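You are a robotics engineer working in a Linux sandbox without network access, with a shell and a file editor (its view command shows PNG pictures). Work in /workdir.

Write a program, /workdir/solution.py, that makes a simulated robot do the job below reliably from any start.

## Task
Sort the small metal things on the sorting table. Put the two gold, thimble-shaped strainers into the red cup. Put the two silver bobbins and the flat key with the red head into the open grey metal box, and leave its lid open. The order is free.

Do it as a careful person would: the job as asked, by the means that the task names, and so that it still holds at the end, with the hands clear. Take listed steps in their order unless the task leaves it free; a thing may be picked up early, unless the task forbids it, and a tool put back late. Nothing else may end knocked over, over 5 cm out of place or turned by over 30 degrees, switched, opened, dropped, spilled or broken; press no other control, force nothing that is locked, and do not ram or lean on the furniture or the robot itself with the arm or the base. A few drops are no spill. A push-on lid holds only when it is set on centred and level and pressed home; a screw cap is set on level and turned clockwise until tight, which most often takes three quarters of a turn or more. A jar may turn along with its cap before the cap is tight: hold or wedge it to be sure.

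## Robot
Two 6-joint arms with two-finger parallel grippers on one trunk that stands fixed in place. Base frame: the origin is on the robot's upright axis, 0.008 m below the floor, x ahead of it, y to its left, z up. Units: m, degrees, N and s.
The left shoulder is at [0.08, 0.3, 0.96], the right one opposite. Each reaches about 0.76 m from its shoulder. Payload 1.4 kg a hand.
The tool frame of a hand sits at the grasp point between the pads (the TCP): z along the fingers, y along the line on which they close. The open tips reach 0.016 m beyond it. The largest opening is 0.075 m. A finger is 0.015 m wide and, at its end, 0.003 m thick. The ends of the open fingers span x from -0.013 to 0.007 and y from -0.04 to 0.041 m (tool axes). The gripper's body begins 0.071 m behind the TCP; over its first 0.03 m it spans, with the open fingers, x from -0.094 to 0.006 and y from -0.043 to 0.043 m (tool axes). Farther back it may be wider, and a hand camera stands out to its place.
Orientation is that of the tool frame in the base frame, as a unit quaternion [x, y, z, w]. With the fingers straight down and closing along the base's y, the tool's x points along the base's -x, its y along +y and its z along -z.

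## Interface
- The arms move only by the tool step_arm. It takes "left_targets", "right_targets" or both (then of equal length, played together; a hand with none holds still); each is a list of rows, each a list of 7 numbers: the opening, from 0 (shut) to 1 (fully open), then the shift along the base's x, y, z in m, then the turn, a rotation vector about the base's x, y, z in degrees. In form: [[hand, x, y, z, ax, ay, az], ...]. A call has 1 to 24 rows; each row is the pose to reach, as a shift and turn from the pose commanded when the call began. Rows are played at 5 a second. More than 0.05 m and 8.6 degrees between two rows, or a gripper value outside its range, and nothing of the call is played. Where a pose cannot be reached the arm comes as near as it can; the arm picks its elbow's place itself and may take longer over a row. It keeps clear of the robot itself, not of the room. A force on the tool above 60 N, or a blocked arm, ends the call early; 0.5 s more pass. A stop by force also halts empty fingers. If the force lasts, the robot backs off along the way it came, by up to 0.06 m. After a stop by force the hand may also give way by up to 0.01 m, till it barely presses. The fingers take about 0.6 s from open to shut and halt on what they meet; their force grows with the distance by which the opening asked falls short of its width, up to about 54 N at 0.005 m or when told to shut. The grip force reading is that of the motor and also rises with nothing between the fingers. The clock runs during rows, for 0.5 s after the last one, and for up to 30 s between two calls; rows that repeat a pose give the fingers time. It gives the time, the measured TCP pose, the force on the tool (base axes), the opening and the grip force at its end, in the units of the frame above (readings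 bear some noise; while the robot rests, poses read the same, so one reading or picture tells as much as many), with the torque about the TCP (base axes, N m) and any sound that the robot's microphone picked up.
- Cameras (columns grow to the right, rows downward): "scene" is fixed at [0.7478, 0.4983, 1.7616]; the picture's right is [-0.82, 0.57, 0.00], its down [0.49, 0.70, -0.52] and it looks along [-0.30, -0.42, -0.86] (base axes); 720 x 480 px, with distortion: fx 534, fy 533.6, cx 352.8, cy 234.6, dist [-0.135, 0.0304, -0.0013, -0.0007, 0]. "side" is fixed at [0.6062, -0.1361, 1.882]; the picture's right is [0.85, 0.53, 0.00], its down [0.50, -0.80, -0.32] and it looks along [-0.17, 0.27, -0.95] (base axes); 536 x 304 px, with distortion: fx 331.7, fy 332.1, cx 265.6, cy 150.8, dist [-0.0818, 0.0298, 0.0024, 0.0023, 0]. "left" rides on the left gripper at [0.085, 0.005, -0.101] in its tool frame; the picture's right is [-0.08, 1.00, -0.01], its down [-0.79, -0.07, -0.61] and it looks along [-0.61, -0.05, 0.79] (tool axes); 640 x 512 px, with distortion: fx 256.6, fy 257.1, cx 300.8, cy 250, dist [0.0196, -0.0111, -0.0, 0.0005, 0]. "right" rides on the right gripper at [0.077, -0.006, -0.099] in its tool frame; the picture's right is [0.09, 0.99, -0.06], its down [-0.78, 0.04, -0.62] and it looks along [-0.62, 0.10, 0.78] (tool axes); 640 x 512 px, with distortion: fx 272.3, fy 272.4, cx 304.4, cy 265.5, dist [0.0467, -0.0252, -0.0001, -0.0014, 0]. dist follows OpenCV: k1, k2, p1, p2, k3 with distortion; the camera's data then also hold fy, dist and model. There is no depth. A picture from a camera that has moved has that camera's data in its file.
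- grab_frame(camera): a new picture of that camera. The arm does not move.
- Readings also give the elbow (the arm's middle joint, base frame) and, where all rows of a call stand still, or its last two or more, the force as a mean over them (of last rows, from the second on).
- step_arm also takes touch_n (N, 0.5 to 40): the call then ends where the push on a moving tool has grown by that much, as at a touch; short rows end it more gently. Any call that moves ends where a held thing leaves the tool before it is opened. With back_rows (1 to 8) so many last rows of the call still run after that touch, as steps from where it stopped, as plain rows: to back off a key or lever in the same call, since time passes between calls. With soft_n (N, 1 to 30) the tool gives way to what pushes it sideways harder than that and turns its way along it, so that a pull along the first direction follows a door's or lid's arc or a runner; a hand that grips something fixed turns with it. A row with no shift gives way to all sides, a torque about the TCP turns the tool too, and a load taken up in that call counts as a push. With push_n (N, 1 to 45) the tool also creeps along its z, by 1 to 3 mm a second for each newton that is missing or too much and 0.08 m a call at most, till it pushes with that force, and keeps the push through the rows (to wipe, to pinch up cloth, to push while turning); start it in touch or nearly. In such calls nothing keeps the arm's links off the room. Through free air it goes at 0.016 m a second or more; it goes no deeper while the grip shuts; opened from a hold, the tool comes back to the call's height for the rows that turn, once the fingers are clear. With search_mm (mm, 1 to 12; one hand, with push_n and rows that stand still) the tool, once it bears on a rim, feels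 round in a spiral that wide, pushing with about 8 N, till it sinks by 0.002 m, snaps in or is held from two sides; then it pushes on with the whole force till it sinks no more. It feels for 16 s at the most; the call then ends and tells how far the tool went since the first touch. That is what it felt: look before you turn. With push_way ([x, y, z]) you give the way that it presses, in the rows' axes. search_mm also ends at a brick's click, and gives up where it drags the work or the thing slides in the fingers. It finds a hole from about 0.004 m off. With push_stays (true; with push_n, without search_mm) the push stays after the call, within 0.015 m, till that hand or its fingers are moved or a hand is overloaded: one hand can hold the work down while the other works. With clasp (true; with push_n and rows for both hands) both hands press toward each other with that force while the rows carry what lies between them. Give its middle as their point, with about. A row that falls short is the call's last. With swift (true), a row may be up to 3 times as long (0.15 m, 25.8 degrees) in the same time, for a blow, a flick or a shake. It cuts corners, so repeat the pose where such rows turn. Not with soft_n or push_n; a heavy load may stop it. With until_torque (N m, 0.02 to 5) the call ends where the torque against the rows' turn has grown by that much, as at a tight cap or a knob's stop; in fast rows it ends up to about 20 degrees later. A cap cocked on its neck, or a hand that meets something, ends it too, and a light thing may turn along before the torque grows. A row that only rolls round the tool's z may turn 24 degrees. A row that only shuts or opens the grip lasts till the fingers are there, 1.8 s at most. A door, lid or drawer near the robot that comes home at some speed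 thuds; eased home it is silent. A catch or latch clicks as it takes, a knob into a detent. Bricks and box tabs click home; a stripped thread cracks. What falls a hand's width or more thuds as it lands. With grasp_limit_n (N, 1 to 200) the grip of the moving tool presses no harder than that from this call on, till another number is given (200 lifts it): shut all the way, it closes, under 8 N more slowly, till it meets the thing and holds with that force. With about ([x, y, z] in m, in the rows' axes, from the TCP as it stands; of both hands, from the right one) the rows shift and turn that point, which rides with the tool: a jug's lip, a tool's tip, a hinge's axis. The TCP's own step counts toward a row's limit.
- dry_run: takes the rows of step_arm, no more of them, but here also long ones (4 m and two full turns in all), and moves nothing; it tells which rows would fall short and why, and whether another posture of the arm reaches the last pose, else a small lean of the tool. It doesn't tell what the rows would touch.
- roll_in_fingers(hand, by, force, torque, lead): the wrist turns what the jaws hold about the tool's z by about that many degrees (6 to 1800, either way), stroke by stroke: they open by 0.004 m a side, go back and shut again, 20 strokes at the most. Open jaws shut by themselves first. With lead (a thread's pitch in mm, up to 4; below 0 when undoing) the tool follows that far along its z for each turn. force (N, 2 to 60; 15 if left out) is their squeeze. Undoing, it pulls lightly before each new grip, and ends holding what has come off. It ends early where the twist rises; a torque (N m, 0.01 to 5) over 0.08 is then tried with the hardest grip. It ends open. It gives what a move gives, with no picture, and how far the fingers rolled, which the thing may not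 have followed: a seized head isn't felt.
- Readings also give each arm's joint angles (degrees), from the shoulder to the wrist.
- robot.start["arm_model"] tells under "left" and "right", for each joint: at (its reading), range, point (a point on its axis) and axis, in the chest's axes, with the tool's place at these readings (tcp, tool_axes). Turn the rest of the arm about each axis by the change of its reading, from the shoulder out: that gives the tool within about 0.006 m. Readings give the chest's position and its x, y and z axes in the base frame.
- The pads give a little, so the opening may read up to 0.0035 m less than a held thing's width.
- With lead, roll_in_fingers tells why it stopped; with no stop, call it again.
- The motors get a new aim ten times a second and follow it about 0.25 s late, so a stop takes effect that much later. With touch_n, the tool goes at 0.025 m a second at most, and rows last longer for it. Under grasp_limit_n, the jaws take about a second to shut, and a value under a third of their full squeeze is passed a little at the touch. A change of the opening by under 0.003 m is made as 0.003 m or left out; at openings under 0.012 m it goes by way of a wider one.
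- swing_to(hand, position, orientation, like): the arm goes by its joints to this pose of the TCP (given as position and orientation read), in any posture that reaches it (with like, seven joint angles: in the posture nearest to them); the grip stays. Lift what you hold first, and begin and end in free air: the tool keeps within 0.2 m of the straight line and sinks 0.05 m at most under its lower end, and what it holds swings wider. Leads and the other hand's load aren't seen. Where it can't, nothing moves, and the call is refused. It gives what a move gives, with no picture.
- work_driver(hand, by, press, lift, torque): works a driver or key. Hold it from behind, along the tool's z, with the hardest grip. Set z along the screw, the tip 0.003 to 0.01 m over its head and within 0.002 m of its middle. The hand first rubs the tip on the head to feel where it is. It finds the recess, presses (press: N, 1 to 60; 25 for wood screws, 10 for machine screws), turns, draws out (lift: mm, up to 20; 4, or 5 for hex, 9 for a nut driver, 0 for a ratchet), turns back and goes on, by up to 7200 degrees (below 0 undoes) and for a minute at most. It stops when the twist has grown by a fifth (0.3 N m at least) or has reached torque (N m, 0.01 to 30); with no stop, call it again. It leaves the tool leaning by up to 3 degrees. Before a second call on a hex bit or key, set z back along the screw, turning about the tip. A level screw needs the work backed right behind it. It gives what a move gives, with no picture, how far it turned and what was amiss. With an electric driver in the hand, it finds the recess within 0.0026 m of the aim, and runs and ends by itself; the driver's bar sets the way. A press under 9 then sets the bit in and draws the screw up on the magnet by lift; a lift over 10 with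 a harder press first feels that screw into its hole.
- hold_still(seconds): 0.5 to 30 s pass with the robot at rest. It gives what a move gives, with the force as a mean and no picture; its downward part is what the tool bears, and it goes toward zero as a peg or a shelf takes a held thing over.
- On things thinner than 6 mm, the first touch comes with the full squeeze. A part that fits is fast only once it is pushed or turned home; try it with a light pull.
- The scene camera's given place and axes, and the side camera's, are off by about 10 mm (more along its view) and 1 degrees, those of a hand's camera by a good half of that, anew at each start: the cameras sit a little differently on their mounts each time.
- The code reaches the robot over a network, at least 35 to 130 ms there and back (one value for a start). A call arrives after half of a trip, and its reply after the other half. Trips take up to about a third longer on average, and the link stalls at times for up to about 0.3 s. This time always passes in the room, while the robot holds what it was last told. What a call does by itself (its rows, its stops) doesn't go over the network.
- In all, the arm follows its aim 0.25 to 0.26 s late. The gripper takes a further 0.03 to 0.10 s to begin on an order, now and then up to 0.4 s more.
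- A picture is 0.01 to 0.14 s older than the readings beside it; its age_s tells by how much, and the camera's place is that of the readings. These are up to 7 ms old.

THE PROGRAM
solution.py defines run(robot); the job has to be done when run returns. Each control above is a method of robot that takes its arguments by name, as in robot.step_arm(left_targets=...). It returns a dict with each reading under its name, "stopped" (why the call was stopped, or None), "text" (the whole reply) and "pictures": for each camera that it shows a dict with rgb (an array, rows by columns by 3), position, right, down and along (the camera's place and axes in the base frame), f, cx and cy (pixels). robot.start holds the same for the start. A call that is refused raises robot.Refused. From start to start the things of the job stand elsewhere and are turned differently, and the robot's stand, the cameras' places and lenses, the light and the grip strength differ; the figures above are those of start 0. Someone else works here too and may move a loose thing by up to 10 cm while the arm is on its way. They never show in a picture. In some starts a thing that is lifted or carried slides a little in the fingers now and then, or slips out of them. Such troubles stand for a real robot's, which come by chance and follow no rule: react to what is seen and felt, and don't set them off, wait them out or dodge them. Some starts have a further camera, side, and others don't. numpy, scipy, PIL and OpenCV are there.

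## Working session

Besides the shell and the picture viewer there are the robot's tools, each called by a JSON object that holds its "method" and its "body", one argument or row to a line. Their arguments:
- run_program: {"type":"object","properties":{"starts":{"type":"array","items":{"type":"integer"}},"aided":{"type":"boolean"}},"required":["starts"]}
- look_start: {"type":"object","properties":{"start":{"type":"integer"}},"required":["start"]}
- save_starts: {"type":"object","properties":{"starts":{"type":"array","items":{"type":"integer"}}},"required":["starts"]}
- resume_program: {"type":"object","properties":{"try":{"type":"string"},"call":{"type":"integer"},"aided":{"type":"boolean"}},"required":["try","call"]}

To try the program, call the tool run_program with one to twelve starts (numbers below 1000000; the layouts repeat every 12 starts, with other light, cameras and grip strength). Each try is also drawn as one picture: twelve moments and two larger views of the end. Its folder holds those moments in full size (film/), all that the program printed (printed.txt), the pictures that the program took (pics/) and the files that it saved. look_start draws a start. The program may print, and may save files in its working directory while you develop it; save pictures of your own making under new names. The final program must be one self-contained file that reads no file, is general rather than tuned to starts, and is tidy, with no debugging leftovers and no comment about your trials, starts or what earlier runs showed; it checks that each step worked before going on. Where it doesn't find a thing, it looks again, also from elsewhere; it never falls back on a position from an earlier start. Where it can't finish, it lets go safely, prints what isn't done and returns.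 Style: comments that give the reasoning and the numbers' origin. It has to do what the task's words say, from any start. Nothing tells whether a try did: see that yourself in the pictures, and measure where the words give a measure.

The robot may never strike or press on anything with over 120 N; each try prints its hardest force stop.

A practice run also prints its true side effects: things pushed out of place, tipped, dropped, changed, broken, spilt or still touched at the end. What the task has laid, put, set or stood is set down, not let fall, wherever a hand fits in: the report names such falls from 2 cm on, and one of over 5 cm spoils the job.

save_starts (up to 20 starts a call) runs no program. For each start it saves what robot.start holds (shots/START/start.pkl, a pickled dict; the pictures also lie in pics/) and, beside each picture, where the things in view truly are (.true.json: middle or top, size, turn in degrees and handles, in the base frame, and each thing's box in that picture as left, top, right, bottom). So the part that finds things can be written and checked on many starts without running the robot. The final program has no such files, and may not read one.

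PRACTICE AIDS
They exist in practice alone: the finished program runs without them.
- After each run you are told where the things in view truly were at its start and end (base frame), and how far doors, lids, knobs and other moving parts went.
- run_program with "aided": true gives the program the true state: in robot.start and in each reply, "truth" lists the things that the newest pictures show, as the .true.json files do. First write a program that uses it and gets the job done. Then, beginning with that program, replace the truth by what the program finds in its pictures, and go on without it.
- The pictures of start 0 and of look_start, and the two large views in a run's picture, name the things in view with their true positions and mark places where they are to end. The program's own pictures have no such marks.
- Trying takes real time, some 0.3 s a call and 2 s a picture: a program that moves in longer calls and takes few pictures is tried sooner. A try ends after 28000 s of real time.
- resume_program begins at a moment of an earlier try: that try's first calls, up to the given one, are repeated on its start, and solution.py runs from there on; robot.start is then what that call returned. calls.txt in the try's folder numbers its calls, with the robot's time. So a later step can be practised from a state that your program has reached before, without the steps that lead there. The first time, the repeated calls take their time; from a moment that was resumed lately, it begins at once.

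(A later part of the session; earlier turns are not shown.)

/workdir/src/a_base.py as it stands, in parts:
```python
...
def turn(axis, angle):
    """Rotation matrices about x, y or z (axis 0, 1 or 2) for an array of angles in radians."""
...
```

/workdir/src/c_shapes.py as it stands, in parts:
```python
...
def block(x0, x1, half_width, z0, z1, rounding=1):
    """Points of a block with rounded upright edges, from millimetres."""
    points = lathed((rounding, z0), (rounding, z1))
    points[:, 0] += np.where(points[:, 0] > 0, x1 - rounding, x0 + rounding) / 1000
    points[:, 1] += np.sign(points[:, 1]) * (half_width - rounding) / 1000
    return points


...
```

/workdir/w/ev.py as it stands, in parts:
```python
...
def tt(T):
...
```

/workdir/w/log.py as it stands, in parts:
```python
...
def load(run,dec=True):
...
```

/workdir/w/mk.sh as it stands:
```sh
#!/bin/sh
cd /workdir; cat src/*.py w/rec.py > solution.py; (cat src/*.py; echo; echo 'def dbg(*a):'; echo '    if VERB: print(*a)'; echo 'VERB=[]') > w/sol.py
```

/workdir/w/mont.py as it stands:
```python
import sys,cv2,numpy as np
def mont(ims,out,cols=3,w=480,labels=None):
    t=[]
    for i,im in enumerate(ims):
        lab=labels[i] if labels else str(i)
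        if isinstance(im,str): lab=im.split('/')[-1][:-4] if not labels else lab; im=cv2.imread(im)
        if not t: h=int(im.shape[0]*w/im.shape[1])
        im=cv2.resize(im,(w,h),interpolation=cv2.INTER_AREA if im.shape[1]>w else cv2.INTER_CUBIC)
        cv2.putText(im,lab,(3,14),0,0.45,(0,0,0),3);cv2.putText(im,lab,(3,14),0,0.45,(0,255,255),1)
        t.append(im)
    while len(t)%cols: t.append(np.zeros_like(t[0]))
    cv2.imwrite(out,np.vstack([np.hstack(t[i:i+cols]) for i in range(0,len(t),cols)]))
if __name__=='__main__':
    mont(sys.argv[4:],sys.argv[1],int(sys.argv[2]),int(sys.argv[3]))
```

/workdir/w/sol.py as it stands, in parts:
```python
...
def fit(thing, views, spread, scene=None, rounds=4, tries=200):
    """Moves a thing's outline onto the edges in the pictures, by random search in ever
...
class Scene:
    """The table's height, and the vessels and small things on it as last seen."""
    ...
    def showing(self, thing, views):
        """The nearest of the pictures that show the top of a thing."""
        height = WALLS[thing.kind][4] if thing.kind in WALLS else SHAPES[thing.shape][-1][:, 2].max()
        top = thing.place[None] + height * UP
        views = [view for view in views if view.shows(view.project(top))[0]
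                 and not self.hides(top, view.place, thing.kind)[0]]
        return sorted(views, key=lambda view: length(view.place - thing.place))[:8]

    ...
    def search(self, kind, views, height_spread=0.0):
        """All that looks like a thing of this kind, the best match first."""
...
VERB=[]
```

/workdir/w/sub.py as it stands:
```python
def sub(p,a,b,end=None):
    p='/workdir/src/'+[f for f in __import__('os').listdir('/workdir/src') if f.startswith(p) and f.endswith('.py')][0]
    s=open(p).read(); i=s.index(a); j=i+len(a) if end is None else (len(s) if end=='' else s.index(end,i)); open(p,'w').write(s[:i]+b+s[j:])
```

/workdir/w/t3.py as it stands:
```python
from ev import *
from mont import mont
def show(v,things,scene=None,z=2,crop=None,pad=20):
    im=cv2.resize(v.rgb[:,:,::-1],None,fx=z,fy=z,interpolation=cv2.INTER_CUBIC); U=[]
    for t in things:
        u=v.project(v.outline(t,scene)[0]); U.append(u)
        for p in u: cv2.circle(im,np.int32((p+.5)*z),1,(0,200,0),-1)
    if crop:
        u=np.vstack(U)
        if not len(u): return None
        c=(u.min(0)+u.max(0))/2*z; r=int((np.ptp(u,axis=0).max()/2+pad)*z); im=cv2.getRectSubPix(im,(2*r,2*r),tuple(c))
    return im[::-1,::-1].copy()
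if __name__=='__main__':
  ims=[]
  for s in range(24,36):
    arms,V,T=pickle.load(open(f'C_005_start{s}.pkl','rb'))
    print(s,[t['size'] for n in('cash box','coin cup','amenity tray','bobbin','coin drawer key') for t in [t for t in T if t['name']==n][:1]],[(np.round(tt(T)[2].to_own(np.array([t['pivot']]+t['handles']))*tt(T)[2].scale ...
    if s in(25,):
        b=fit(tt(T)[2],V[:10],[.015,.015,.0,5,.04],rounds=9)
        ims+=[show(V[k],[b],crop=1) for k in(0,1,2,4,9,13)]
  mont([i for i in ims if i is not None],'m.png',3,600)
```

```bash
cd /workdir && cat src/f_scene.py
```

```text
# ------------------------------------------------------------------------------------ the table

CELL = 0.004
SEARCH_X, SEARCH_Y = np.arange(0.25, 0.9, CELL), np.arange(-0.65, 0.65, CELL)  # the arms' reach
HOME = {"strainer": "cup", "key": "box", "bobbin": "box"}
WANTED = {"key": 1, "strainer": 2, "bobbin": 2}  # the easiest to tell first
# Yaws from which an outline is tried. The box faces the robot, or it would hide its own floor.
YAWS = {"key": range(0, 360, 30), "fallen strainer": range(0, 360, 30),
        "fallen bobbin": range(0, 180, 45), "tray": range(0, 180, 10), "box": range(-45, 46, 5)}
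# Half length, half width and corner radius of a vessel's wall at its foot, its outward slope,
# its height and the height of its floor.
WALLS = {"box": (0.078, 0.119, 0.006, 0.08, 0.053, 0.003),
         "cup": (0.036, 0.036, 0.036, 0.15, 0.0505, 0.004),
         "tray": (0.061, 0.096, 0.01, 0.15, 0.014, 0.004)}
# About 0.6 of how well a true outline matches; chance matches nearly always stay below this.
LEAST_MATCH = {"bobbin": 0.2, "strainer": 0.24, "key": 0.27, "cup": 0.3, "tray": 0.33, "box": 0.21}
SURE = 1.25  # times that


def certainty(thing):
    return thing.match / LEAST_MATCH[thing.kind]


def best_first(things):
    return sorted(things, key=lambda thing: -thing.match)


def cells_at(height):
    return grid(SEARCH_X, SEARCH_Y, [height]).reshape(len(SEARCH_X), -1, 3)


def plan_distance(points, half_x, half_y, rounding):
    """Signed distance from a rectangle with rounded corners."""
    x, y = np.abs(points[..., 0]) - half_x + rounding, np.abs(points[..., 1]) - half_y + rounding
    return corner_distance(x, y) - rounding


def corner_distance(a, b):
    """Signed distance from where two signed distances, square to each other, are both negative."""
    return np.hypot(np.maximum(a, 0), np.maximum(b, 0)) + np.minimum(np.maximum(a, b), 0)


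def wall_distance(vessel, points):
    *plan, slope, height, _ = WALLS[vessel.kind]
    own = vessel.to_own(points)
    across = np.abs(plan_distance(own, *plan) - slope * np.clip(own[..., 2], 0, height)) - 0.0015
    distance = corner_distance(across, own[..., 2] - height)
    if vessel.kind == "box":
        lid = (own - HINGE) @ LID_AXES - [-0.081, 0, 0.016]
        lock = length(own - [-0.08, 0, 0.036]) - 0.012
        lid = corner_distance(plan_distance(lid, 0.085, 0.126, 0), np.abs(lid[..., 2]) - 0.016)
        distance = np.minimum.reduce([distance, lid, lock])
    return distance * vessel.scale


def thing_distance(thing, points):
    own, distances = thing.to_own(points), []
    for part in SHAPES[thing.shape]:
        half = np.ptp(part, axis=0) / 2
        local = own - part.min(0) - half
        flat = plan_distance(local, half[0], half[1], 0.002 if thing.shape in YAWS else half[0])
        distances.append(corner_distance(flat, np.abs(local[..., 2]) - half[2]))
    return np.min(distances, 0)


def inside(vessel, points):
    return plan_distance(vessel.to_own(points), *WALLS[vessel.kind][:3]) < 0


def blobs(top):
    """How much each cell of a top view differs from nearly all cells 24 mm away from it."""
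    top = cv2.GaussianBlur(top, (0, 0), 1)
    ring = [(6, 0), (4, 4), (0, 6), (-4, 4), (-6, 0), (-4, -4), (0, -6), (4, -4)]
    contrast = np.sort([length(top - np.roll(top, way, (0, 1))) for way in ring], 0)[:3].mean(0)
    return contrast / (contrast + 10)


def footprint(kind, yaw):
    """A filter for a top view: the mean within a thing's main part less the mean round it."""
    half_x, half_y, _ = np.ptp(SHAPES[kind][0], axis=0) / 2
    offsets = steps(np.hypot(half_x, half_y) + 0.03, CELL)
    cells = grid(offsets, offsets, [0]).reshape(len(offsets), -1, 3) @ yawed(yaw)
    distance = plan_distance(cells, half_x, half_y, 0 if kind in YAWS else half_x)
    within, around = distance < 0, np.abs(distance - 0.02) < 0.01
    return within / within.sum() - around / around.sum()


class Scene:
    """The table's height, and the vessels and small things on it as last seen."""

    def __init__(self, views):
        self.vessels, self.things, self.failures = {}, [], []
        # Only at the right height do all pictures put the flat tray in the same place.
        heights = np.arange(0.75, 0.95, 0.01)
        votes = [self.votes("tray", views, height) for height in heights]
        self.table = heights[np.argmax([(each ** 3).sum() / (each.sum() + 1) for each in votes])]
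        trays = self.search("tray", views, height_spread=0.015)
        if not trays:
            raise Setback("the tray is not to be seen")
        self.table = trays[0].place[2]

    def floor(self, points):
        height = np.full(np.shape(points)[:-1], self.table)
        for kind, vessel in self.vessels.items():
            height += inside(vessel, points) * WALLS[kind][-1]
        return height

    def grounded(self, thing):
        return replace(thing, place=np.append(thing.place[:2], self.floor(thing.place)))

    def distance(self, points, but=None):
        """Distance to the nearest wall or thing."""
        return np.min([wall_distance(vessel, points) for vessel in self.vessels.values()]
                      + [thing_distance(thing, points) for thing in self.things if thing is not but],
                      axis=0)

    def hides(self, points, eye, but=None):
        """Which points the box or the cup hides from a camera."""
        ways = (eye - points) / length(eye - points)[..., None]
        rays = points[..., None, :] + np.arange(0.005, 0.15, 0.005)[:, None] * ways[..., None, :]
        hidden = np.zeros(ways.shape[:-1], bool)
        for kind in self.vessels.keys() - {"tray", but}:
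            hidden |= (wall_distance(self.vessels[kind], rays) < 0.001).any(-1)
        return hidden

    def showing(self, thing, views):
        """The nearest of the pictures that show the top of a thing."""
        height = WALLS[thing.kind][4] if thing.kind in WALLS else SHAPES[thing.shape][-1][:, 2].max()
        top = thing.place[None] + height * UP
        views = [view for view in views if view.shows(view.project(top))[0]
                 and not self.hides(top, view.place, thing.kind)[0]]
        return sorted(views, key=lambda view: length(view.place - thing.place))[:8]

    def is_home(self, thing):
        return bool(inside(self.vessels[HOME[thing.kind]], thing.place))

    def tries(self, thing):
        """How often a hand has set out in vain for something at this place."""
        return sum(length(place - thing.place) < 0.02 for place in self.failures)

    @staticmethod
    def votes(kind, views, height):
        """For each cell of the table, the share of the pictures that show a kind's colour there."""
        cells = cells_at(height)
        votes, voters = 0.0, 0.1 * len(views)
        for view in views:
            pixels = view.project(cells)
            shown = view.shows(pixels)
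            vote = shown & view.has_colour(kind, pixels)
            if kind == "bobbin":  # it has no colour of its own, but stands out from what is round it
                vote = vote * blobs(sample(view.lab(FINE), pixels))
            elif kind in ("box", "cup"):  # seen at a slant they cover more than their foot
                vote &= view.has_colour(kind, view.project(cells + 0.04 * UP))
            votes, voters = votes + vote, voters + shown
        return votes / voters

    def vessel_at(self, guess, views, height_spread):
        """A vessel fitted to the pictures from a rough guess. Its walls and lid make it seem
        farther off than it is, so nearer places are tried as well."""
        spread = np.array([0.03, 0.03, height_spread, 7 * (guess.shape in YAWS), 0.06])
        fits = [guess.changed([-nearer, 0, 0, 0, 0]) for nearer in (0, 0.015, 0.03, 0.045)]
        for share in (1, 0.5, 0.2, 0.07):
            fits = [fit(each, views, share * spread, self, rounds=3, tries=500) for each in fits]
        return best_first(fits)[0]

    def thing_at(self, shape, place, views):
        """A small thing of this shape fitted to the pictures from a rough place."""
        turnable = shape in YAWS
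        thing = best_first(fit(self.grounded(Thing(shape, place, yaw)), views[:4],
                               [0.014, 0.014, 0, 15 * turnable, 0], self, rounds=3, tries=120)
                           for yaw in YAWS.get(shape, [0]))[0]
        for share in (1, 0.2):
            spread = share * np.array([0.008, 0.008, 0, 8 * turnable, 0])
            thing = fit(self.grounded(thing), views, spread, self)
        # Chance matches come easier to folds of cloth, which do not lie apart from all else, to
        # what only a picture or two show, and to the fallen shapes, which are free to turn.
        apart = np.mean([view.evenness(thing, self) for view in views])
        trust = min(1, apart / 0.8) * min(1, (len(views) + 1) / 4) * 0.9 ** (shape != thing.kind)
        return replace(thing, match=thing.match * trust)

    def search(self, kind, views, height_spread=0.0):
        """All that looks like a thing of this kind, the best match first."""
        votes = self.votes(kind, views, self.table + 0.007)
        yaws = np.array(YAWS.get(kind, [0]))
        answers = np.array([cv2.filter2D(votes, -1, footprint(kind, yaw)) for yaw in yaws])
        answer = answers.max(0)
        peaks = answer == ndimage.maximum_filter(answer, 7 if kind in HOME else 15)
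        cells = cells_at(self.table)
        reach = np.min([length((cells - arm_root(side))[..., :2]) for side in SIDE], 0)
        peaks &= (answer > 0.06) & (reach < 0.8)
        guesses = [Thing(kind, place, yaw, match=strength) for place, yaw, strength
                   in zip(cells[peaks], yaws[answers.argmax(0)[peaks]], answer[peaks])]
        found = []
        self.guesses = best_first(guesses) #DEV
        for guess in best_first(guesses)[:{"bobbin": 10, "strainer": 5}.get(kind, 3)]:
            nearest = self.showing(guess, views)
            if nearest and kind in WALLS:
                found.append(self.vessel_at(guess, nearest, height_spread))
            elif nearest:
                found += [self.thing_at(shape, guess.place, nearest)
                          for shape in (kind, f"fallen {kind}") if shape in SHAPES]
        self.last = found #DEV
        dbg('search', kind, len(views), *[f'{t.shape[:3]} {t.place[:2].round(3)} {t.match:.2f};' for t in best_first(found)[:6] if certainty(t) > .8]) #DEV
        return best_first(thing for thing in found if certainty(thing) > 1)

    def remeasured(self, thing, views, reach=0.005):
        """A known thing or vessel as fresh pictures show it at about its place."""
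        spread = np.array([reach, reach, 0, 4 * (thing.shape in YAWS), 0])
        found = fit(fit(thing, views, spread, self, tries=400), views, spread / 5, self)
        dbg('   again', thing.shape, thing.place, np.round((found.place - thing.place) * 1000, 1), round(found.yaw - thing.yaw), round(found.match * 100)) #DEV
        return found

    def is_changed(self, view):
        """Whether something that is out on the table, near and in sight, is clearly gone."""
        known = [*self.vessels.values(), *(thing for thing in self.things if not self.is_home(thing))]
        return any(certainty(self.remeasured(thing, [view])) < 0.6 for thing in known
                   if length(thing.place - view.place) < 0.3 and self.showing(thing, [view]))

    def update(self, old, new):
        if old.kind in WALLS:  # what lies in a vessel goes along with it
            self.vessels[old.kind] = new
            self.things = [replace(thing, place=new.to_base(old.to_own(thing.place)))
                           if inside(old, thing.place) else thing for thing in self.things]
        else:
            self.things = [new if thing is old else thing for thing in self.things]

    def find_vessel(self, kind, views):
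        """Finds a vessel where it was, or else anywhere; likeliest as near as things get moved."""
        known = self.vessels.get(kind)
        found = [self.remeasured(known, self.showing(known, views) or views)] if known else []
        if not found or certainty(found[0]) < SURE:
            found += self.search(kind, views)
        found = [vessel for vessel in found if certainty(vessel) > 1]
        if not found:
            raise Setback(f"the {kind} is not to be seen")
        known = known or found[0]
        best = max(found, key=lambda vessel: vessel.match * np.interp(
            length(vessel.place - known.place), [0.01, 0.02, 0.12, 0.2], [1, 0.85, 0.85, 0.7]))
        self.update(known, best)
        return best

    def find_all(self, views):
        """Finds everything afresh. What has been put away may be hidden by its vessel's walls,
        so it is taken to be there still unless it is seen more surely elsewhere."""
        for kind in WALLS:
            self.find_vessel(kind, views)
        put_away, self.things = best_first(filter(self.is_home, self.things)), []
        for kind, count in WANTED.items():
            others = len(self.things)
            for thing in self.search(kind, views):
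                if self.distance(thing.place + 0.004 * UP) > 0.006:  # or it is part of another
                    self.things.append(thing)
            seen, unseen = self.things[others:], [thing for thing in put_away if thing.kind == kind]
            for thing in filter(self.is_home, seen):
                unseen = sorted(unseen, key=lambda other: length(other.place - thing.place))[1:]
            self.things[others:] = sorted(
                seen + unseen, key=lambda thing: 0.1 * self.tries(thing) - certainty(thing))[:count]
        dbg('all', round(self.table, 4), *[f'\n     {t.shape} {t.place.round(4)} {t.yaw:.0f} {t.scale:.2f} {t.match:.2f}' for t in [*self.vessels.values(), *self.things]]) #DEV
```

```bash
cd /workdir && cat src/g_plan.py src/h_hand.py
```

```text
# ------------------------------------------------------------------------------------- planning


@dataclass(frozen=True)
class Hold:
    """How a shape is taken."""
    point: tuple  # comes to lie between the pads
    width: float
    tips: float  # least height of the fingertips above its foot
    most_tilt: float
    across: tuple = ()  # headings against its yaw, if it is not round


HOLDS = {
    # High on the mesh, so that the fingers need hardly enter the cup.
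    "strainer": Hold((0, 0, 0.03), 0.021, 0.015, 55),
    "fallen strainer": Hold((0.002, 0, 0.012), 0.023, 0.002, 50, (0, 180)),
    "bobbin": Hold((0, 0, 0.008), 0.025, 0.002, 30),
    "fallen bobbin": Hold((0, 0, 0.0125), 0.025, 0.002, 40, (0, 90, 180, 270)),
    # The head is 6 mm high, so the tips go down until they rest lightly beside it.
    "key": Hold((0, 0, 0.003), 0.026, -0.002, 18, (0, 180)),
}
SPARE, LET_GO = 0.022, 0.007  # how much wider than a thing the fingers come to it and leave it


@dataclass(frozen=True, eq=False)
class Pose:
    place: np.ndarray
    axes: np.ndarray
    cost: float = 0.0

    def shifted(self, by):
        return Pose(self.place + by, self.axes)


def hand_balls(arm, gap):
    """Balls (x, y, z, radius in the tool frame) that stand for the fingers, body and camera."""
    shares = np.linspace(0, 1, 8)[:, None, None]
    edges = np.concatenate([FINGER, FINGER[:, 1:3].mean(1, keepdims=True)], 1)
    finger = np.vstack([(edges[k] * (1 - shares) + edges[k + 1] * shares).reshape(-1, 3)
                        for k in (0, 1)]) + [0, gap / 2, 0]
    fingers = np.pad(np.vstack([finger, finger * [1, -1, 1]]), ((0, 0), (0, 1)))
    body = grid([-0.085, -0.045, -0.003], [-0.036, -0.012, 0.012, 0.036], [-0.068, -0.095], [0.015])
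    return np.vstack([fingers, body, [*arm.eye_place, 0.022], [-0.11, 0, -0.16, 0.04]])


def carried(points, place, axes):
    """Points of the tool frame in the base frame, for one pose or many."""
    return place[..., None, :] + points[:, :3] @ np.swapaxes(axes, -1, -2)


def room(scene, balls, place, axes, but=None):
    """How far the hand stays from everything; only the fingers may come down to the floor."""
    points, radii = carried(balls, place, axes), balls[:, 3]
    above = np.where(radii > 0, points[..., 2] - scene.table - 0.004, np.inf)
    return (np.minimum(scene.distance(points, but), above) - radii).min(-1)


def cheapest(arm, places, axes, costs, room_at):
    """Of the poses within reach, the one that costs least once tight room is charged for."""
    joints, possible = arm.joints_for(places, axes)
    # The straighter the elbow, the less surely the hand stops where it is sent.
    costs = costs + (np.maximum(45 - np.degrees(joints[:, 2]), 0) / 15) ** 2
    order = np.argsort(costs)
    order = order[possible[order]]
    best = None
    for first in range(0, len(order), 200):
        batch = order[first:first + 200]
        if best and best.cost <= costs[batch[0]]:
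            break
        free = room_at(places[batch], axes[batch])
        totals = costs[batch] + (np.maximum(0.01 - free, 0) / 0.004) ** 2
        totals[free < 0.0015] = np.inf
        if totals.min() < (best.cost if best else np.inf):
            best = Pose(places[batch[totals.argmin()]], axes[batch[totals.argmin()]], totals.min())
    if not best:
        raise Setback(f"the {arm.side} hand has no room or reach for it")
    return best


def plan_grip(arm, scene, thing):
    """The pose at which to shut the fingers on a thing."""
    hold, bearing = HOLDS[thing.shape], arm.bearing(thing.place)
    # Far out the fingers cannot point down. Taken at the tilt that its vessel will call for,
    # the thing arrives there level.
    goal = scene.vessels[HOME[thing.kind]].place + [0.01, 0, 0.05]
    outward = arm.true_pose(arm.reaching(goal, tool_axes(arm.bearing(goal), 12)))[1]
    wish = min(np.degrees(np.arccos(-outward[2, 2])) + 2, hold.most_tilt)
    headings = thing.yaw + np.array(hold.across) if hold.across else bearing + steps(100, 10)
    heading, skew, tilt, lean = grid(headings, steps(24 * bool(hold.across), 8),
                                     np.arange(-24, 57, 3), steps(32, 4)).T
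    axes = tool_axes(heading + skew, tilt, lean)
    places = thing.to_base(hold.point) - axes @ [-0.001, 0, 0.006]
    ends = FINGER[0] + [0, hold.width / 2, 0]
    lowest = carried(np.vstack([ends, ends * [1, -1, 1]]), places, axes)[..., 2].min(1)
    too_deep = np.maximum(thing.place[2] + hold.tips - lowest, 0)
    places += axes[..., 2] / axes[:, 2, 2:] * too_deep[:, None]
    askew = np.abs((heading + skew - bearing + 180) % 360 - 180)
    costs = askew / 60 + np.abs(tilt - wish) / 12 + (skew / 10) ** 2 + np.abs(lean) / 3
    balls = np.vstack([hand_balls(arm, hold.width + spare) for spare in (0, SPARE)])
    return cheapest(arm, places, axes, costs, lambda *pose: room(scene, balls, *pose, thing))


def load_points(thing, grip):
    """A gripped thing's points in the tool frame; the shutting fingers centre it."""
    points = (np.vstack(thing.parts())[::2] - grip.place) @ grip.axes
    middle = (thing.to_base(HOLDS[thing.shape].point) - grip.place) @ grip.axes
    return points - [0, middle[1], 0]


def plan_release(arm, scene, thing, grip):
    """The pose at which to let go, in its vessel, of a thing that was taken with this grip."""
    vessel = scene.vessels[HOME[thing.kind]]
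    bearing = arm.bearing(vessel.place)
    if vessel.kind == "cup":
        # Two collars just fit side by side; the first goes to the far side, out of the way.
        ways = yawed(bearing + np.arange(0, 360, 30))[..., 0]
        spots, first_choice = vessel.place + 0.017 * ways, vessel.place + 0.017 * ways[0]
    else:
        spots = vessel.to_base(grid([-0.04, -0.02, 0, 0.02], steps(0.07, 0.035), [0]))
        first_choice = vessel.to_base([-0.01, -0.035, 0])
    others = [other.place for other in scene.things
              if other is not thing and inside(vessel, other.place)]
    spot_costs = length(spots - first_choice) / (0.2 if others else 0.02)
    for other in others:
        spot_costs += np.maximum(0.065 - length(spots - other), 0) / 0.005
    spot, askew, tip, fall = grid(range(len(spots)), steps(45, 15), np.arange(-30, 46, 3),
                                  np.array([2, 5, 8, 11, 14, 17, 22, 28, 35, 43]) / 1000).T
    heading = np.degrees(np.arctan2(-grip.axes[0, 1], grip.axes[1, 1]))
    motion = yawed(bearing) @ turn(1, -np.radians(tip)) @ yawed(askew - heading)
    axes, load = motion @ grip.axes, load_points(thing, grip)
    places = spots[spot.astype(int)] + motion @ (grip.place - thing.place)
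    places[:, 2] = scene.floor(vessel.place) + fall - (axes[:, 2] @ load.T).min(1)
    costs = (spot_costs[spot.astype(int)] - spot_costs.min() + np.abs(askew) / 45
             + (tip / 18) ** 2 + (fall / 0.01) ** 2)
    balls = hand_balls(arm, HOLDS[thing.shape].width + LET_GO)

    def room_at(*pose):
        beside_load = scene.distance(carried(load, *pose), thing).min(1)
        return np.minimum(room(scene, balls, *pose, thing), 4 * (beside_load + 0.0015))

    return cheapest(arm, places, axes, costs, room_at)


# ----------------------------------------------------------------------------------------- moving

# By how much friction keeps each joint behind its command, whichever way it last went.
FRICTION_LAG = np.radians([0.17, 0.48, 0.43, 0.3, 0.26, 0.24])
BRISK, LADEN, GENTLE = 0.04, 0.025, 0.008  # metres a row
GRIP_FORCE = 20  # ample for a few grams, and kind to the mesh


class Hand:
    """Drives one arm to true poses."""

    def __init__(self, robot, side):
        self.robot, self.side, self.arm = robot, side, Arm(side, robot.start)
        self.reply, self.lag = robot.start, np.zeros(6)
        self.opening, self.load = WIDEST, None

    def joints(self):
        return inverse(self.side, *read_pose(self.reply, self.side))

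    def pose(self):
        return Pose(*self.arm.true_pose(self.joints()))

    def gap(self):
        return self.reply[f"{self.side}_finger_gap"]

    def holds(self):
        return self.opening == 0 and self.gap() > 0.004

    def look(self):
        picture = self.robot.grab_frame(camera=self.side)["pictures"][self.side]
        load = [] if self.load is None else [self.load * 1.15]  # it may have slid a little
        return View(picture, self.arm, finger_parts(self.gap()) + load)

    def play(self, path, **options):
        """Plays joint vectors as rows, each ahead by the friction's lag. Rows count from the
        last command, which is taken to be that far ahead of the reading."""
        # On a short way it is unsure which joints turn back, and a wrong guess would overshoot.
        far = length(self.arm.true_pose(path[-1])[0] - self.pose().place) > 0.022
        for first in range(0, len(path), 24):
            last = self.joints()
            commands = [last + self.lag]
            for joints in path[first:first + 24]:
                self.lag = np.clip(self.lag + 2 * far * (joints - last), -FRICTION_LAG, FRICTION_LAG)
                commands.append(joints + self.lag)
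                last = joints
            places, axes = forward(self.side, np.array(commands))
            turns = Rotation.from_matrix(axes[1:] @ axes[0].T).as_rotvec(degrees=True)
            rows = np.column_stack([np.full(len(turns), self.opening / WIDEST),
                                    places[1:] - places[0], turns])
            try:
                self.reply = self.robot.step_arm(**{f"{self.side}_targets": rows.tolist()}, **options)
            except self.robot.Refused as refusal:
                raise Setback(str(refusal)) from refusal
            if self.load is not None and not self.holds():
                self.load = None
                raise Slip("the load slipped out of the fingers")
            if self.reply["stopped"]:
                self.lag = np.zeros(6)
                raise Setback(f"the arm was stopped: {self.reply['stopped']}")

    def line(self, start, goal):
        """Joints along a straight line of the TCP, the tool turning as the joints would have it."""
        ends = [self.arm.reaching(pose.place, pose.axes) for pose in (start, goal)]
        axes = self.arm.true_pose(np.linspace(*ends, 20))[1]
        return np.array([self.arm.reaching(*pose)
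                         for pose in zip(np.linspace(start.place, goal.place, 20), axes)])

    def move(self, goal, pace=None):
        """Goes straight to a pose, easing in and out."""
        pace = pace or (BRISK if self.load is None else LADEN)
        path = np.vstack([self.joints(), self.line(self.pose(), goal)[1:]])
        places, axes = forward(self.side, path)
        turns = Rotation.from_matrix(axes[1:] @ np.swapaxes(axes[:-1], 1, 2)).magnitude()
        effort = np.maximum(length(np.diff(places, axis=0)) / pace, np.degrees(turns) / 6.5)
        reached = np.append(0, np.cumsum(effort))
        count = int(np.ceil(reached[-1])) + 2
        speeds = np.minimum(3, np.minimum(np.arange(count) + 1, count - np.arange(count)))
        marks = np.append(np.cumsum(speeds) / speeds.sum(), 1) * reached[-1]
        self.play(np.column_stack([np.interp(marks, reached, angles) for angles in path.T]))
        dbg('  move', self.side[0], goal.place, 'err', np.round((self.pose().place - goal.place) * 1000, 1), 'tilt', round(np.degrees(np.arccos(-self.pose().axes[2, 2]))), self.reply[self.side + '_ft_force'], self.gap()) #DEV

    def lower(self, goal):
        """Comes down to a pose in steps, each making up for what the last one missed.
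        Returns how far above it the hand stays, which is much if it rests on something."""
        self.move(goal.shifted(0.012 * UP), GENTLE)
        for _ in range(2):
            if 0.0025 < self.pose().place[2] - goal.place[2] < 0.025:
                self.move(goal, GENTLE)
        return self.pose().place[2] - goal.place[2]

    def set_fingers(self, opening):
        self.opening, self.load = opening, None
        self.play([self.joints()] * 3, grasp_limit_n=GRIP_FORCE)
```

```bash
cd /workdir && cat src/i_job.py; cat w/rec.py; cat w/sub.py
```

```text
# -------------------------------------------------------------------------------------- the job

# Poses of the left hand as x, y, z, heading and tilt; the right one's are their mirror images.
# They keep a hand's breadth above where the hands start, and work each joint through its range.
PARKED = (0.28, 0.4, 1.03, 20, 15)
SURVEY = [(0.36, 0.36, 1.06, 0, 25), (0.4, 0.42, 1.05, -45, 20), (0.46, 0.33, 1.08, -85, 10),
          (0.44, 0.28, 1.04, -35, 5), (0.5, 0.25, 1.14, 0, 40), (0.46, 0.3, 1.04, 55, 15),
          (0.4, 0.22, 0.99, 0, 10), (0.36, 0.12, 1.1, -15, 30), (0.48, 0.05, 1.06, -80, 20),
          (0.46, -0.06, 1.02, -45, 30), (0.53, 0.06, 1.02, -20, 45), (0.45, 0.1, 1.06, 35, 25)]
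# Two shorter rounds, taken in turn, for looking over the table again.
ROUNDS = [[(0.38, 0.38, 1.05, 10, 10), (0.46, 0.3, 1.06, -50, 15), (0.4, 0.15, 1.04, -10, 10),
           (0.48, 0.02, 1.04, -30, 15)],
          [(0.44, 0.42, 1.05, -30, 10), (0.42, 0.25, 1.02, 0, 0), (0.47, 0.15, 1.06, 45, 15),
           (0.46, 0.05, 1.04, -75, 10)]]
TRAVEL_HEIGHT = 0.072  # of the hand's or its load's lowest point: 15 mm above the box's walls
ATTEMPTS, TRIES_AT_ONE_PLACE = 30, 4


def mirrored(hand, x, y, z, heading, tilt):
    side = SIDE[hand.side]
    return Pose(np.array([x, y * side, z]), tool_axes(heading * side, tilt))


def has_moved(before, after):
    """Whether a thing is so far from where it was taken to be that the plan has to be made anew."""
    turned = abs((after.yaw - before.yaw + 180) % 360 - 180) * (after.shape in YAWS)
    return length(after.place - before.place) > 0.008 or turned > 7


class Job:
    def __init__(self, robot):
        self.hands = [Hand(robot, side) for side in SIDE]
        self.scene, self.busy, self.rounds = None, None, cycle(ROUNDS)

    def raised(self, hand, pose):
        """The same pose, at least so high that nothing on the table but the lid can be hit."""
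        balls = self.balls(hand)
        for _ in range(2):  # higher up the hand has to tilt more, which lowers its camera
            place, axes = hand.arm.true_pose(hand.arm.reaching(pose.place, pose.axes))
            lowest = (carried(balls, place, axes)[:, 2] - balls[:, 3]).min()
            pose = Pose(place + UP * max(self.scene.table + TRAVEL_HEIGHT - lowest, 0), pose.axes)
        return pose

    @staticmethod
    def balls(hand):
        balls = hand_balls(hand.arm, max(hand.gap(), hand.opening))
        return balls if hand.load is None else np.vstack([balls, np.pad(hand.load, ((0, 0), (0, 1)))])

    def rise(self, hand):
        goal = self.raised(hand, hand.pose())
        if goal.place[2] - hand.pose().place[2] > 0.005:
            hand.move(goal, LADEN)

    def travel(self, hand, pose, opening=None):
        """Brings a hand above a pose, round the lid if need be, with the other hand parked."""
        if self.busy not in (hand, None):
            self.park(self.busy)
        self.busy = hand
        if not self.scene:
            hand.move(pose)
            return
        self.rise(hand)
        if opening:
            hand.opening = opening
        start, goal = hand.pose(), self.raised(hand, pose)
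        drawn_in = [Pose(np.minimum(end.place, [0.42, 1, 2]), end.axes) for end in (start, goal)]
        for route in ([start, goal], [start, *drawn_in, goal]):
            path = np.vstack([hand.line(*leg) for leg in zip(route, route[1:])])
            free = room(self.scene, self.balls(hand), *hand.arm.true_pose(path))
            if free.min() >= min(0.01, free[0] - 0.002):
                for stop in route[1:]:
                    hand.move(stop)
                return
        raise Setback("the lid is in the way")

    def park(self, hand):
        self.travel(hand, mirrored(hand, *PARKED))
        self.busy = None

    def pictures_from(self, poses):
        views = []
        for hand in sorted(self.hands, key=lambda hand: hand is not self.busy):
            for pose in poses[::-1] if hand is self.busy else poses:
                self.travel(hand, mirrored(hand, *pose), WIDEST)
                views.append(hand.look())
        return views

    def survey(self):
        """Calibrates the arms and finds the table with all that is on it."""
        for hand in self.hands:
            pose = hand.pose()
            hand.move(Pose(np.maximum(pose.place, [0, -1, 0.98]), pose.axes))
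            self.park(hand)
        views = self.pictures_from(SURVEY)
        agreeing = calibrate([hand.arm for hand in self.hands], views)
        dbg('calibrated', agreeing, *[(np.degrees(h.arm.offsets).round(1), h.arm.fingers_seen) for h in self.hands]) #DEV
        if agreeing < 400:
            raise Setback("the pictures do not agree with each other")
        scene = Scene(views)
        scene.find_all(views)
        self.scene = scene

    def look_round(self):
        """Looks over the table, and from more places for as long as something is in doubt."""
        views = []
        for _ in ROUNDS:
            views = views[-8:] + self.pictures_from(next(self.rounds))
            self.scene.find_all(views)
            if not self.in_doubt():
                return

    def in_doubt(self):
        known = [*self.scene.vessels.values(), *self.scene.things]
        return sum(certainty(thing) > SURE for thing in known) < len(WALLS) + sum(WANTED.values())

    def choose_hand(self, thing):
        offers = []
        for hand in self.hands:
            with suppress(Setback):
                grip = plan_grip(hand.arm, self.scene, thing)
                release = plan_release(hand.arm, self.scene, thing, grip)
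                stretch = length(np.array([grip.place, release.place]) - arm_root(hand.side)).sum()
                offers.append((grip.cost + release.cost + stretch / 0.1, hand))
                dbg('offer', hand.side, grip.cost, release.cost, stretch) #DEV
        if not offers:
            raise Setback("neither hand can bring it to its vessel")
        return min(offers, key=lambda offer: offer[0])[1]

    def seen_again(self, thing, view):
        """A thing as a close picture shows it. One that has been found at the same place again
        after a setback is there, even if the light makes it faint from this side."""
        found = self.scene.remeasured(thing, [view])
        if certainty(found) < (0.7 if self.scene.tries(thing) else 1):
            raise Setback(f"the {thing.kind} is no longer where it was")
        self.scene.update(thing, found)
        return found

    def pick(self, hand, thing):
        """Grips a thing. Returns it as last seen, and the pose of the grip."""
        hold = HOLDS[thing.shape]
        self.travel(hand, plan_grip(hand.arm, self.scene, thing), hold.width + SPARE)
        view = hand.look()
        thing = self.seen_again(thing, view)
        if not self.scene.tries(thing) and self.scene.is_changed(view):
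            raise Setback("something near it has been moved")
        # A last look from just above it, where the arm's errors are the same as in the grip.
        grip, planned_for = plan_grip(hand.arm, self.scene, thing), thing
        self.travel(hand, grip)
        hand.move(grip.shifted(0.03 * UP), LADEN)
        thing = self.seen_again(thing, hand.look())
        if has_moved(planned_for, thing):
            raise Setback(f"the {thing.kind} has been moved")
        grip = grip.shifted(thing.place - planned_for.place)
        if hand.lower(grip) > 0.011:
            raise Setback("something is in the hand's way")
        hand.set_fingers(0)
        dbg('gripped', thing.shape, thing.place, hand.gap(), hand.pose().place - grip.place) #DEV
        if not 0.4 * hold.width < hand.gap() < hold.width + 0.013:
            hand.set_fingers(hold.width + SPARE)
            raise Setback(f"the fingers missed the {thing.kind}")
        self.scene.things.remove(thing)
        hand.load = load_points(thing, hand.pose())
        return thing, hand.pose()

    def bring_over(self, hand, thing, grip):
        """Carries a gripped thing to above its vessel. Returns the pose at which to let go."""
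        scene = self.scene
        for _ in range(4):
            vessel = scene.vessels[HOME[thing.kind]]
            self.travel(hand, plan_release(hand.arm, scene, thing, grip))
            view = hand.look()
            if not has_moved(vessel, scene.find_vessel(vessel.kind, [view])):
                release = plan_release(hand.arm, scene, thing, grip)
                self.travel(hand, release)
                return release
        raise Setback(f"the {vessel.kind} does not stay in one place")

    def as_left(self, hand, thing, grip):
        """Where a gripped thing comes to lie if it leaves the hand now."""
        pose = hand.pose()
        motion = pose.axes @ grip.axes.T
        return self.scene.grounded(replace(
            thing, place=pose.place + motion @ (thing.place - grip.place),
            yaw=thing.yaw + np.degrees(np.arctan2(motion[1, 0], motion[0, 0])),
            match=1.3 * LEAST_MATCH[thing.kind]))

    def put(self, hand, thing, grip):
        """Sets a gripped thing down in its vessel, and looks whether it is there."""
        scene, kind = self.scene, HOME[thing.kind]
        release = self.bring_over(hand, thing, grip)
        hand.lower(release)
        foot = carried(hand.load, hand.pose().place, hand.pose().axes)[:, 2].min()
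        if foot > scene.table + WALLS[kind][4] - 0.005:
            raise Setback(f"the {thing.kind} does not go down into the {kind}")
        thing = self.as_left(hand, thing, grip)
        dbg('release', thing.place, 'fall', round(foot - thing.place[2], 4), 'tip', np.degrees(np.arccos(min(1, (release.axes @ grip.axes.T)[2, 2]))).round(), release.cost) #DEV
        hand.set_fingers(hand.gap() + LET_GO)
        scene.things.append(thing)
        self.rise(hand)
        view, vessel = hand.look(), scene.vessels[kind]
        found = scene.remeasured(thing, [view])
        if certainty(found) > 1:
            scene.update(thing, replace(found, match=1.5 * LEAST_MATCH[thing.kind]))
        if has_moved(vessel, scene.find_vessel(kind, [view])):
            raise Setback(f"the {kind} has been moved")

    def put_back(self, hand, grip):
        with suppress(Setback):
            self.travel(hand, grip)
        with suppress(Setback):
            pose = hand.pose()
            hand.lower(pose.shifted((grip.place - pose.place) * UP))
        hand.set_fingers(hand.gap() + LET_GO)

    def sort(self, thing):
        dbg('== sort', thing.shape, thing.place) #DEV
        hand = self.choose_hand(thing)
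        thing, grip = self.pick(hand, thing)
        try:
            self.put(hand, thing, grip)
        except Slip:
            self.scene.things.append(self.as_left(hand, thing, grip))
            raise
        finally:
            if hand.holds():
                self.put_back(hand, grip)

    def waiting(self):
        """What is still to be sorted: what is sure and untried first, and of that the tall
        strainers, as they stand in the hands' way."""
        scene = self.scene
        things = [thing for thing in scene.things
                  if not scene.is_home(thing) and scene.tries(thing) < TRIES_AT_ONE_PLACE]
        return sorted(things, key=lambda thing: (
            certainty(thing) < SURE, scene.tries(thing) // 2, thing.kind != "strainer",
            length(thing.place - scene.vessels[HOME[thing.kind]].place)))

    def missing(self):
        home = Counter(thing.kind for thing in self.scene.things if self.scene.is_home(thing))
        return Counter(WANTED) - home

    def work(self):
        """Looks and sorts in turn, until a look shows nothing more to be done."""
        for _ in range(ATTEMPTS):
            thing = None
            try:
                first_look = not self.scene
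                if first_look:
                    self.survey()
                if not first_look or self.in_doubt():
                    self.look_round()
                if not self.waiting():
                    return
                while self.waiting():
                    thing = self.waiting()[0]
                    self.sort(thing)
            except Setback as setback:
                print(f"Looking again, as {setback}.")
                dbg('SETBACK', setback) #DEV
                if thing:
                    self.scene.failures.append(thing.place)


def run(robot):
    job = Job(robot)
    job.work()
    with suppress(Setback):
        if job.busy:
            job.park(job.busy)
    for kind, count in (job.missing() if job.scene else WANTED).items():
        print(f"Not done: {count} x {kind} not in the {HOME[kind]}.")


# ---- development wrapper
import pickle, time, traceback
class _Rec:
    def __init__(s, robot):
        s.robot=robot; s.start=robot.start; s.Refused=robot.Refused; s.f=open('log.pkl','wb'); s.n=0; s.put('start',{},robot.start)
    def put(s,name,kw,r):
        r=dict(r); r['pictures']={k:dict(v,rgb=cv2.imencode('.png',v['rgb'],[cv2.IMWRITE_PNG_COMPRESSION,1])[1]) for k,v in r.get('pictures',{}).items()}
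        pickle.dump((name,kw,r),s.f); s.f.flush()
    def __getattr__(s,name):
        def call(**kw):
            r=getattr(s.robot,name)(**kw); s.n+=1; s.put(name,kw,r)
            odd=[l for l in r['text'].split('\n') if l.split(':')[0] not in s.start and 'mean force' not in l and 'allow a turn' not in l and l!='taken']
            if odd: dbg('  !!',name,odd)
            return r
        return call
_out=None; _rec=None
def dbg(*a):
    global _out
    if _out is None: _out=open('out.txt','w')
    with np.printoptions(precision=4,suppress=True,linewidth=200): print(f'[{_rec.n if _rec else 0}]',*a,file=_out,flush=True)
_run=run
def run(robot):
    global _rec
    _rec=_Rec(robot); t=time.process_time()
    try: _run(_rec)
    finally: dbg('cpu',round(time.process_time()-t))
def sub(p,a,b,end=None):
    p='/workdir/src/'+[f for f in __import__('os').listdir('/workdir/src') if f.startswith(p) and f.endswith('.py')][0]
    s=open(p).read(); i=s.index(a); j=i+len(a) if end is None else (len(s) if end=='' else s.index(end,i)); open(p,'w').write(s[:i]+b+s[j:])
```

```bash
cd /workdir/w && cat > /tmp/e1.py <<'EOF'
import sys; sys.path.insert(0,'/workdir/w')
from sub import sub
sub('c','LID = np.vstack(','''RIM = block(-82.5, 82.5, 125, 51, 52, 7)
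LID = np.vstack([block(-165, 0, 125, 2, 3, 7), block(-162, -3, 122, 23, 24, 7)])
LID_AXES, HINGE = turn(1, np.radians(105)), np.array([0.0855, 0, 0.056])
''','SHAPES = {')
sub('c','    "box": [np.vstack(','''    "box": [np.vstack([block(-78.5, 78.5, 121, 1, 2, 7), RIM]), RIM, LID @ LID_AXES.T + HINGE],
''','    "open fingers"')
EOF
python3 /tmp/e1.py; sh mk.sh; cat shp3.py | head -50; cat det2.py t8.py t9.py
```

```text
from t3 import *
def make(P):
    f,b,w,h,ins,z0,r,l0,l1,lw,lz0,lz1,lins=P
    rim=block(-f,b,w,h-1,h,r); lrim=block(-l0,l1,lw,lz0,lz0+1,r)
    return [np.vstack([block(-f+ins,b-ins,w-ins,z0,z0+.1,r),rim]),rim,
            np.vstack([lrim,block(-l0+lins,l1-lins,lw-lins,lz1-.1,lz1,r)])@LID_AXES.T+HINGE]
P=np.array(eval(sys.argv[1]),float); D=[]
for run in '006_start25 008_start24 008_start26 008_start30 008_start32 008_start35'.split():
    arms,V,T=pickle.load(open(f'C_{run}.pkl','rb')); b=[replace(t,place=t.place-.003*UP) for t in tt(T) if t.kind=='box'][0]
    S=[v for v in V if length(v.place-b.place)<.33 and v.k<226 and len(v.outline(b)[0])>70]
    D+=[[b,v] for v in S[::len(S)//9+1]]
    if len(sys.argv)>2: print([t['size'] for t in T if t['name']=='cash box'])
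print(len(D))
for it in range(7):
    SHAPES['box']=make(P); hulls.cache_clear()
    F=[fit(d[0],[d[1]],[.002,.002,.002,1,0],None,6,300) for d in D]
    sc_=lambda:np.mean([fit(t,[d[1]],[0]*5,None,1,0).match for t,d in zip(F,D)])
    print(P,round(sc_(),3),np.percentile([f.match*100 for f in F],[0,10,50,90]),np.mean([d[0].to_own(f.place) for f,d in zip(F,D)],0)*1000,flush=True)
    st=(1.5,1.5,1,1,.5,.5,.5)[it]
    for j in range(len(P)):
        R=[]
        for k in range(-4,5):
            Q=P.copy(); Q[j]+=k*st
            if Q[6]<1: continue
            SHAPES['box']=make(Q); hulls.cache_clear(); R.append((sc_(),-abs(k),k))
        P[j]+=max(R)[2]*st
print(P)
from t3 import *
import sol
for run in sys.argv[1:]:
    arms,V,T=pickle.load(open(f'C_{run}.pkl','rb')); S=[v for v in V if v.survey]; t0=time.time(); T=tt(T)
    try: sc=Scene(S); sc.find_all(S)
    except Setback as e: print(run,e); continue
    print(run[-2:],f'z{(sc.table-T[0].place[2])*1000:.1f}',*[f'{t.shape[:3]} {min(length((t.place-u.place)[:2]) for u in T if u.kind==t.kind)*1000:.0f}mm {certainty(t):.2f}|' for t in [*sc.vessels.values(),*sc.things]],round(time.time()-t0),flush=True)
    pickle.dump(sc,open(f'S_{run}.pkl','wb'))
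from t3 import *
rng=np.random.default_rng(1); R={}
for run in sys.argv[1:]:
    arms,V,T=pickle.load(open(f'C_{run}.pkl','rb')); sc=pickle.load(open(f'S_005{run[3:]}.pkl','rb')); dz=sc.table-tt(T)[0].place[2]
    for v in V:
        if v.survey: continue
        TT=[replace(t,place=t.place+dz*UP) for t in tt(v.truth)]
        for t in TT:
            if t.kind in WALLS: sc.vessels[t.kind]=t
        for t in TT:
            if t.kind=='tray' or length((t.place-v.tool[0])[:2])>(.09 if t.kind=='box' else .06) or t.place[2]>sc.table+.012: continue
            w=t.kind+''.join(' in '+k for k,u in sc.vessels.items() if t.kind in HOME and inside(u,t.place))
            def tr(t):
                for sh in(1,.2): t=fit(t,[v],sh*np.array([.005,.005,0,4*(t.shape in YAWS),0]),sc,4,300)
                return t
            f=tr(t.changed(np.r_[rng.normal(size=2)*.002,0,0,0])); B=[]
            for k in range(6):
                a=rng.uniform(0,7); d=rng.uniform(.025,.1); g=t.changed(np.r_[d*np.cos(a),d*np.sin(a),0,0,0])
                if t.kind in HOME and (min(length(g.place-u.place) for u in TT if u.kind in HOME)<.025 or min(wall_distance(u,g.place) for u in sc.vessels.values())<.015): continue
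                B.append(tr(g).match)
            R.setdefault(w,[]).append((f.match,length(f.place-t.place)*1000,v.evenness(f,sc),B))
for w,r in sorted(R.items()):
    print(w,'true',sorted(int(x[0]*100) for x in r),'err',np.percentile([x[1] for x in r],[50,100]),'false',np.int32(100*np.percentile(sum([x[3] for x in r],[0]),[50,90,97,100])))
from t3 import *
rng=np.random.default_rng(0)
for run in sys.argv[1:]:
    arms,V,T=pickle.load(open(f'C_{run}.pkl','rb')); S=[v for v in V if v.survey]; t0=time.time(); b=[t for t in tt(T) if t.kind=='box'][0]; sc=pickle.load(open(f'S_{run}.pkl','rb')); sc.vessels={}; out=run[-2:]
    for k in range(6):
        U=S if k==0 else [S[i] for i in [*rng.choice(10,4,False),*(10+rng.choice(10,4,False))]]
        sc.search('box',U); f=best_first(sc.last)[0]; g=sc.guesses[0]
        out+=f' | {length((f.place-b.place)[:2])*1000:.0f}mm {f.yaw-b.yaw:.0f} s{(f.scale-b.scale)*100:.0f} {f.match:.2f} ({max([0]+[t.match for t in sc.last if length(t.place-b.place)>.03]):.2f})'
    print(out,round(time.time()-t0),flush=True)
```

```bash
cd /workdir/w && export OMP_NUM_THREADS=1 OPENBLAS_NUM_THREADS=1; (python3 det2.py 005_start{24,25,26,27,28,29} > /tmp/d1.txt 2>&1 & python3 det2.py 005_start{30,31,32,33,34,35} > /tmp/d2.txt 2>&1; wait); cat /tmp/d1.txt /tmp/d2.txt
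```

```text
24 z-2.2 box 1mm 1.47| cup 4mm 1.65| tra 3mm 1.61| key 2mm 1.62| str 2mm 1.94| str 1mm 1.32| bob 1mm 1.82| 13
25 z-5.5 box 1mm 1.67| cup 1mm 1.89| tra 1mm 1.67| key 1mm 1.40| str 1mm 2.36| str 1mm 1.36| bob 1mm 1.87| bob 1mm 1.81| 13
26 z-5.0 box 1mm 1.43| cup 1mm 1.77| tra 3mm 1.45| key 1mm 1.55| str 2mm 2.10| str 2mm 1.52| bob 1mm 1.79| bob 1mm 1.72| 13
27 z-4.7 box 3mm 1.58| cup 2mm 1.86| tra 2mm 1.53| key 1mm 1.70| str 2mm 1.85| str 1mm 1.52| bob 2mm 1.78| bob 2mm 1.32| 13
28 z-8.4 box 2mm 1.58| cup 2mm 1.65| tra 2mm 1.41| key 2mm 1.57| str 4mm 1.60| str 2mm 1.57| bob 2mm 1.56| bob 3mm 1.43| 12
005_start29 the box is not to be seen
30 z-6.1 box 1mm 1.42| cup 4mm 1.76| tra 1mm 1.67| key 2mm 1.58| str 1mm 1.76| bob 0mm 1.73| bob 1mm 1.65| 12
31 z-5.9 box 3mm 1.43| cup 1mm 1.84| tra 1mm 1.56| key 2mm 1.30| str 0mm 2.01| str 1mm 1.28| bob 1mm 1.63| bob 7mm 1.15| 13
32 z-2.7 box 1mm 1.42| cup 2mm 1.85| tra 1mm 1.62| key 0mm 1.61| str 1mm 2.13| str 1mm 1.52| bob 0mm 1.97| bob 1mm 1.78| 12
33 z-5.3 box 1mm 1.58| cup 1mm 2.02| tra 1mm 1.62| key 2mm 1.52| str 0mm 2.04| str 0mm 1.55| bob 0mm 2.03| bob 1mm 1.76| 13
34 z-5.4 box 1mm 1.75| cup 2mm 1.76| tra 1mm 1.64| key 1mm 1.77| str 2mm 2.21| str 0mm 1.58| bob 2mm 1.96| bob 1mm 1.66| 12
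35 z-4.0 box 1mm 1.45| cup 4mm 1.90| tra 2mm 1.69| key 1mm 1.64| str 3mm 2.16| str 1mm 1.62| bob 1mm 1.96| bob 1mm 1.74| 13
```

```bash
cd /workdir/w && export OMP_NUM_THREADS=1 OPENBLAS_NUM_THREADS=1; cat t3.py t7.py; cat > /tmp/x.py <<'EOF'
import sys; sys.path.insert(0,'/workdir/w')
from t3 import *
import sol
sol.VERB.append(1)
arms,V,T=pickle.load(open('C_005_start29.pkl','rb')); S=[v for v in V if v.survey]; T=tt(T)
sc=Scene(S); print(sc.table,T[0].place, [t for t in T if t.kind=='box'])
sc.search('box',S); print(sc.guesses[:3]); print(sc.last)
b=[t for t in T if t.kind=='box'][0]; b=replace(b,place=np.r_[b.place[:2],sc.table])
print(fit(b,sc.showing(b,S),[.003,.003,0,1,.01],sc))
print(fit(b,sc.showing(b,S),[.003,.003,0.005,1,.01],sc))
EOF
python3 /tmp/x.py
```

```text
from ev import *
from mont import mont
def show(v,things,scene=None,z=2,crop=None,pad=20):
    im=cv2.resize(v.rgb[:,:,::-1],None,fx=z,fy=z,interpolation=cv2.INTER_CUBIC); U=[]
    for t in things:
        u=v.project(v.outline(t,scene)[0]); U.append(u)
        for p in u: cv2.circle(im,np.int32((p+.5)*z),1,(0,200,0),-1)
    if crop:
        u=np.vstack(U)
        if not len(u): return None
        c=(u.min(0)+u.max(0))/2*z; r=int((np.ptp(u,axis=0).max()/2+pad)*z); im=cv2.getRectSubPix(im,(2*r,2*r),tuple(c))
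    return im[::-1,::-1].copy()
if __name__=='__main__':
  ims=[]
  for s in range(24,36):
    arms,V,T=pickle.load(open(f'C_005_start{s}.pkl','rb'))
    print(s,[t['size'] for n in('cash box','coin cup','amenity tray','bobbin','coin drawer key') for t in [t for t in T if t['name']==n][:1]],[(np.round(tt(T)[2].to_own(np.array([t['pivot']]+t['handles']))*tt(T)[2].scale*1000).tolist(),t['now']) for t in T if t['name']=='cash box lid'])
    if s in(25,):
        b=fit(tt(T)[2],V[:10],[.015,.015,.0,5,.04],rounds=9)
        ims+=[show(V[k],[b],crop=1) for k in(0,1,2,4,9,13)]
  mont([i for i in ims if i is not None],'m.png',3,600)
from t3 import *
ims=[];lab=[]
for a in sys.argv[2:]:
    run,ks=a.split(':'); arms,V,T=pickle.load(open(f'C_{run}.pkl','rb')); K={v.k:v for v in V}
    for k in map(int,ks.split(',')):
        ims.append(show(K[k],[replace(t,place=t.place-.004*UP) for t in tt(K[k].truth or []) if t.shape in sys.argv[1]],None,1)); lab.append(f'{run[-2:]} {k}')
mont(ims,'m.png',3,500,lab)
search tray 20 tra [ 0.5 -0.1] 0.49;
0.864104438948212 [0.4 0.3 0.9] [Thing(shape='box', place=array([0.6, 0.2, 0.9]), yaw=4.0, scale=0.928, match=0.0)]
search box 20
[Thing(shape='box', place=array([0.6, 0.2, 0.9]), yaw=np.int64(10), scale=1.0, match=np.float64(0.43750524733506724)), Thing(shape='box', place=array([ 0.5, -0.5,  0.9]), yaw=np.int64(0), scale=1.0, match=np.float64(0.22275394841636872)), Thing(shape='box', place=array([0.7, 0.2, 0.9]), yaw=np.int64(5), scale=1.0, match=np.float64(0.21198313410735406))]
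[Thing(shape='box', place=array([0.6, 0.2, 0.9]), yaw=np.float64(3.062827649968115), scale=np.float64(1.058411728576135), match=np.float64(0.15307952702500438)), Thing(shape='box', place=array([ 0.5, -0.5,  0.9]), yaw=np.float64(13.754414186805151), scale=np.float64(1.051747577822092), match=np.float64(0.07750324146970333)), Thing(shape='box', place=array([0.7, 0.2, 0.9]), yaw=np.float64(4.1564153447667165), scale=np.float64(1.0256640043302305), match=np.float64(0.15063887970632614))]
Thing(shape='box', place=array([0.6, 0.2, 0.9]), yaw=np.float64(4.21438824368642), scale=np.float64(0.9220579524596119), match=np.float64(0.3136440269530766))
Thing(shape='box', place=array([0.6, 0.2, 0.9]), yaw=np.float64(4.108196607521174), scale=np.float64(0.9254628846807945), match=np.float64(0.31858385790575733))
```

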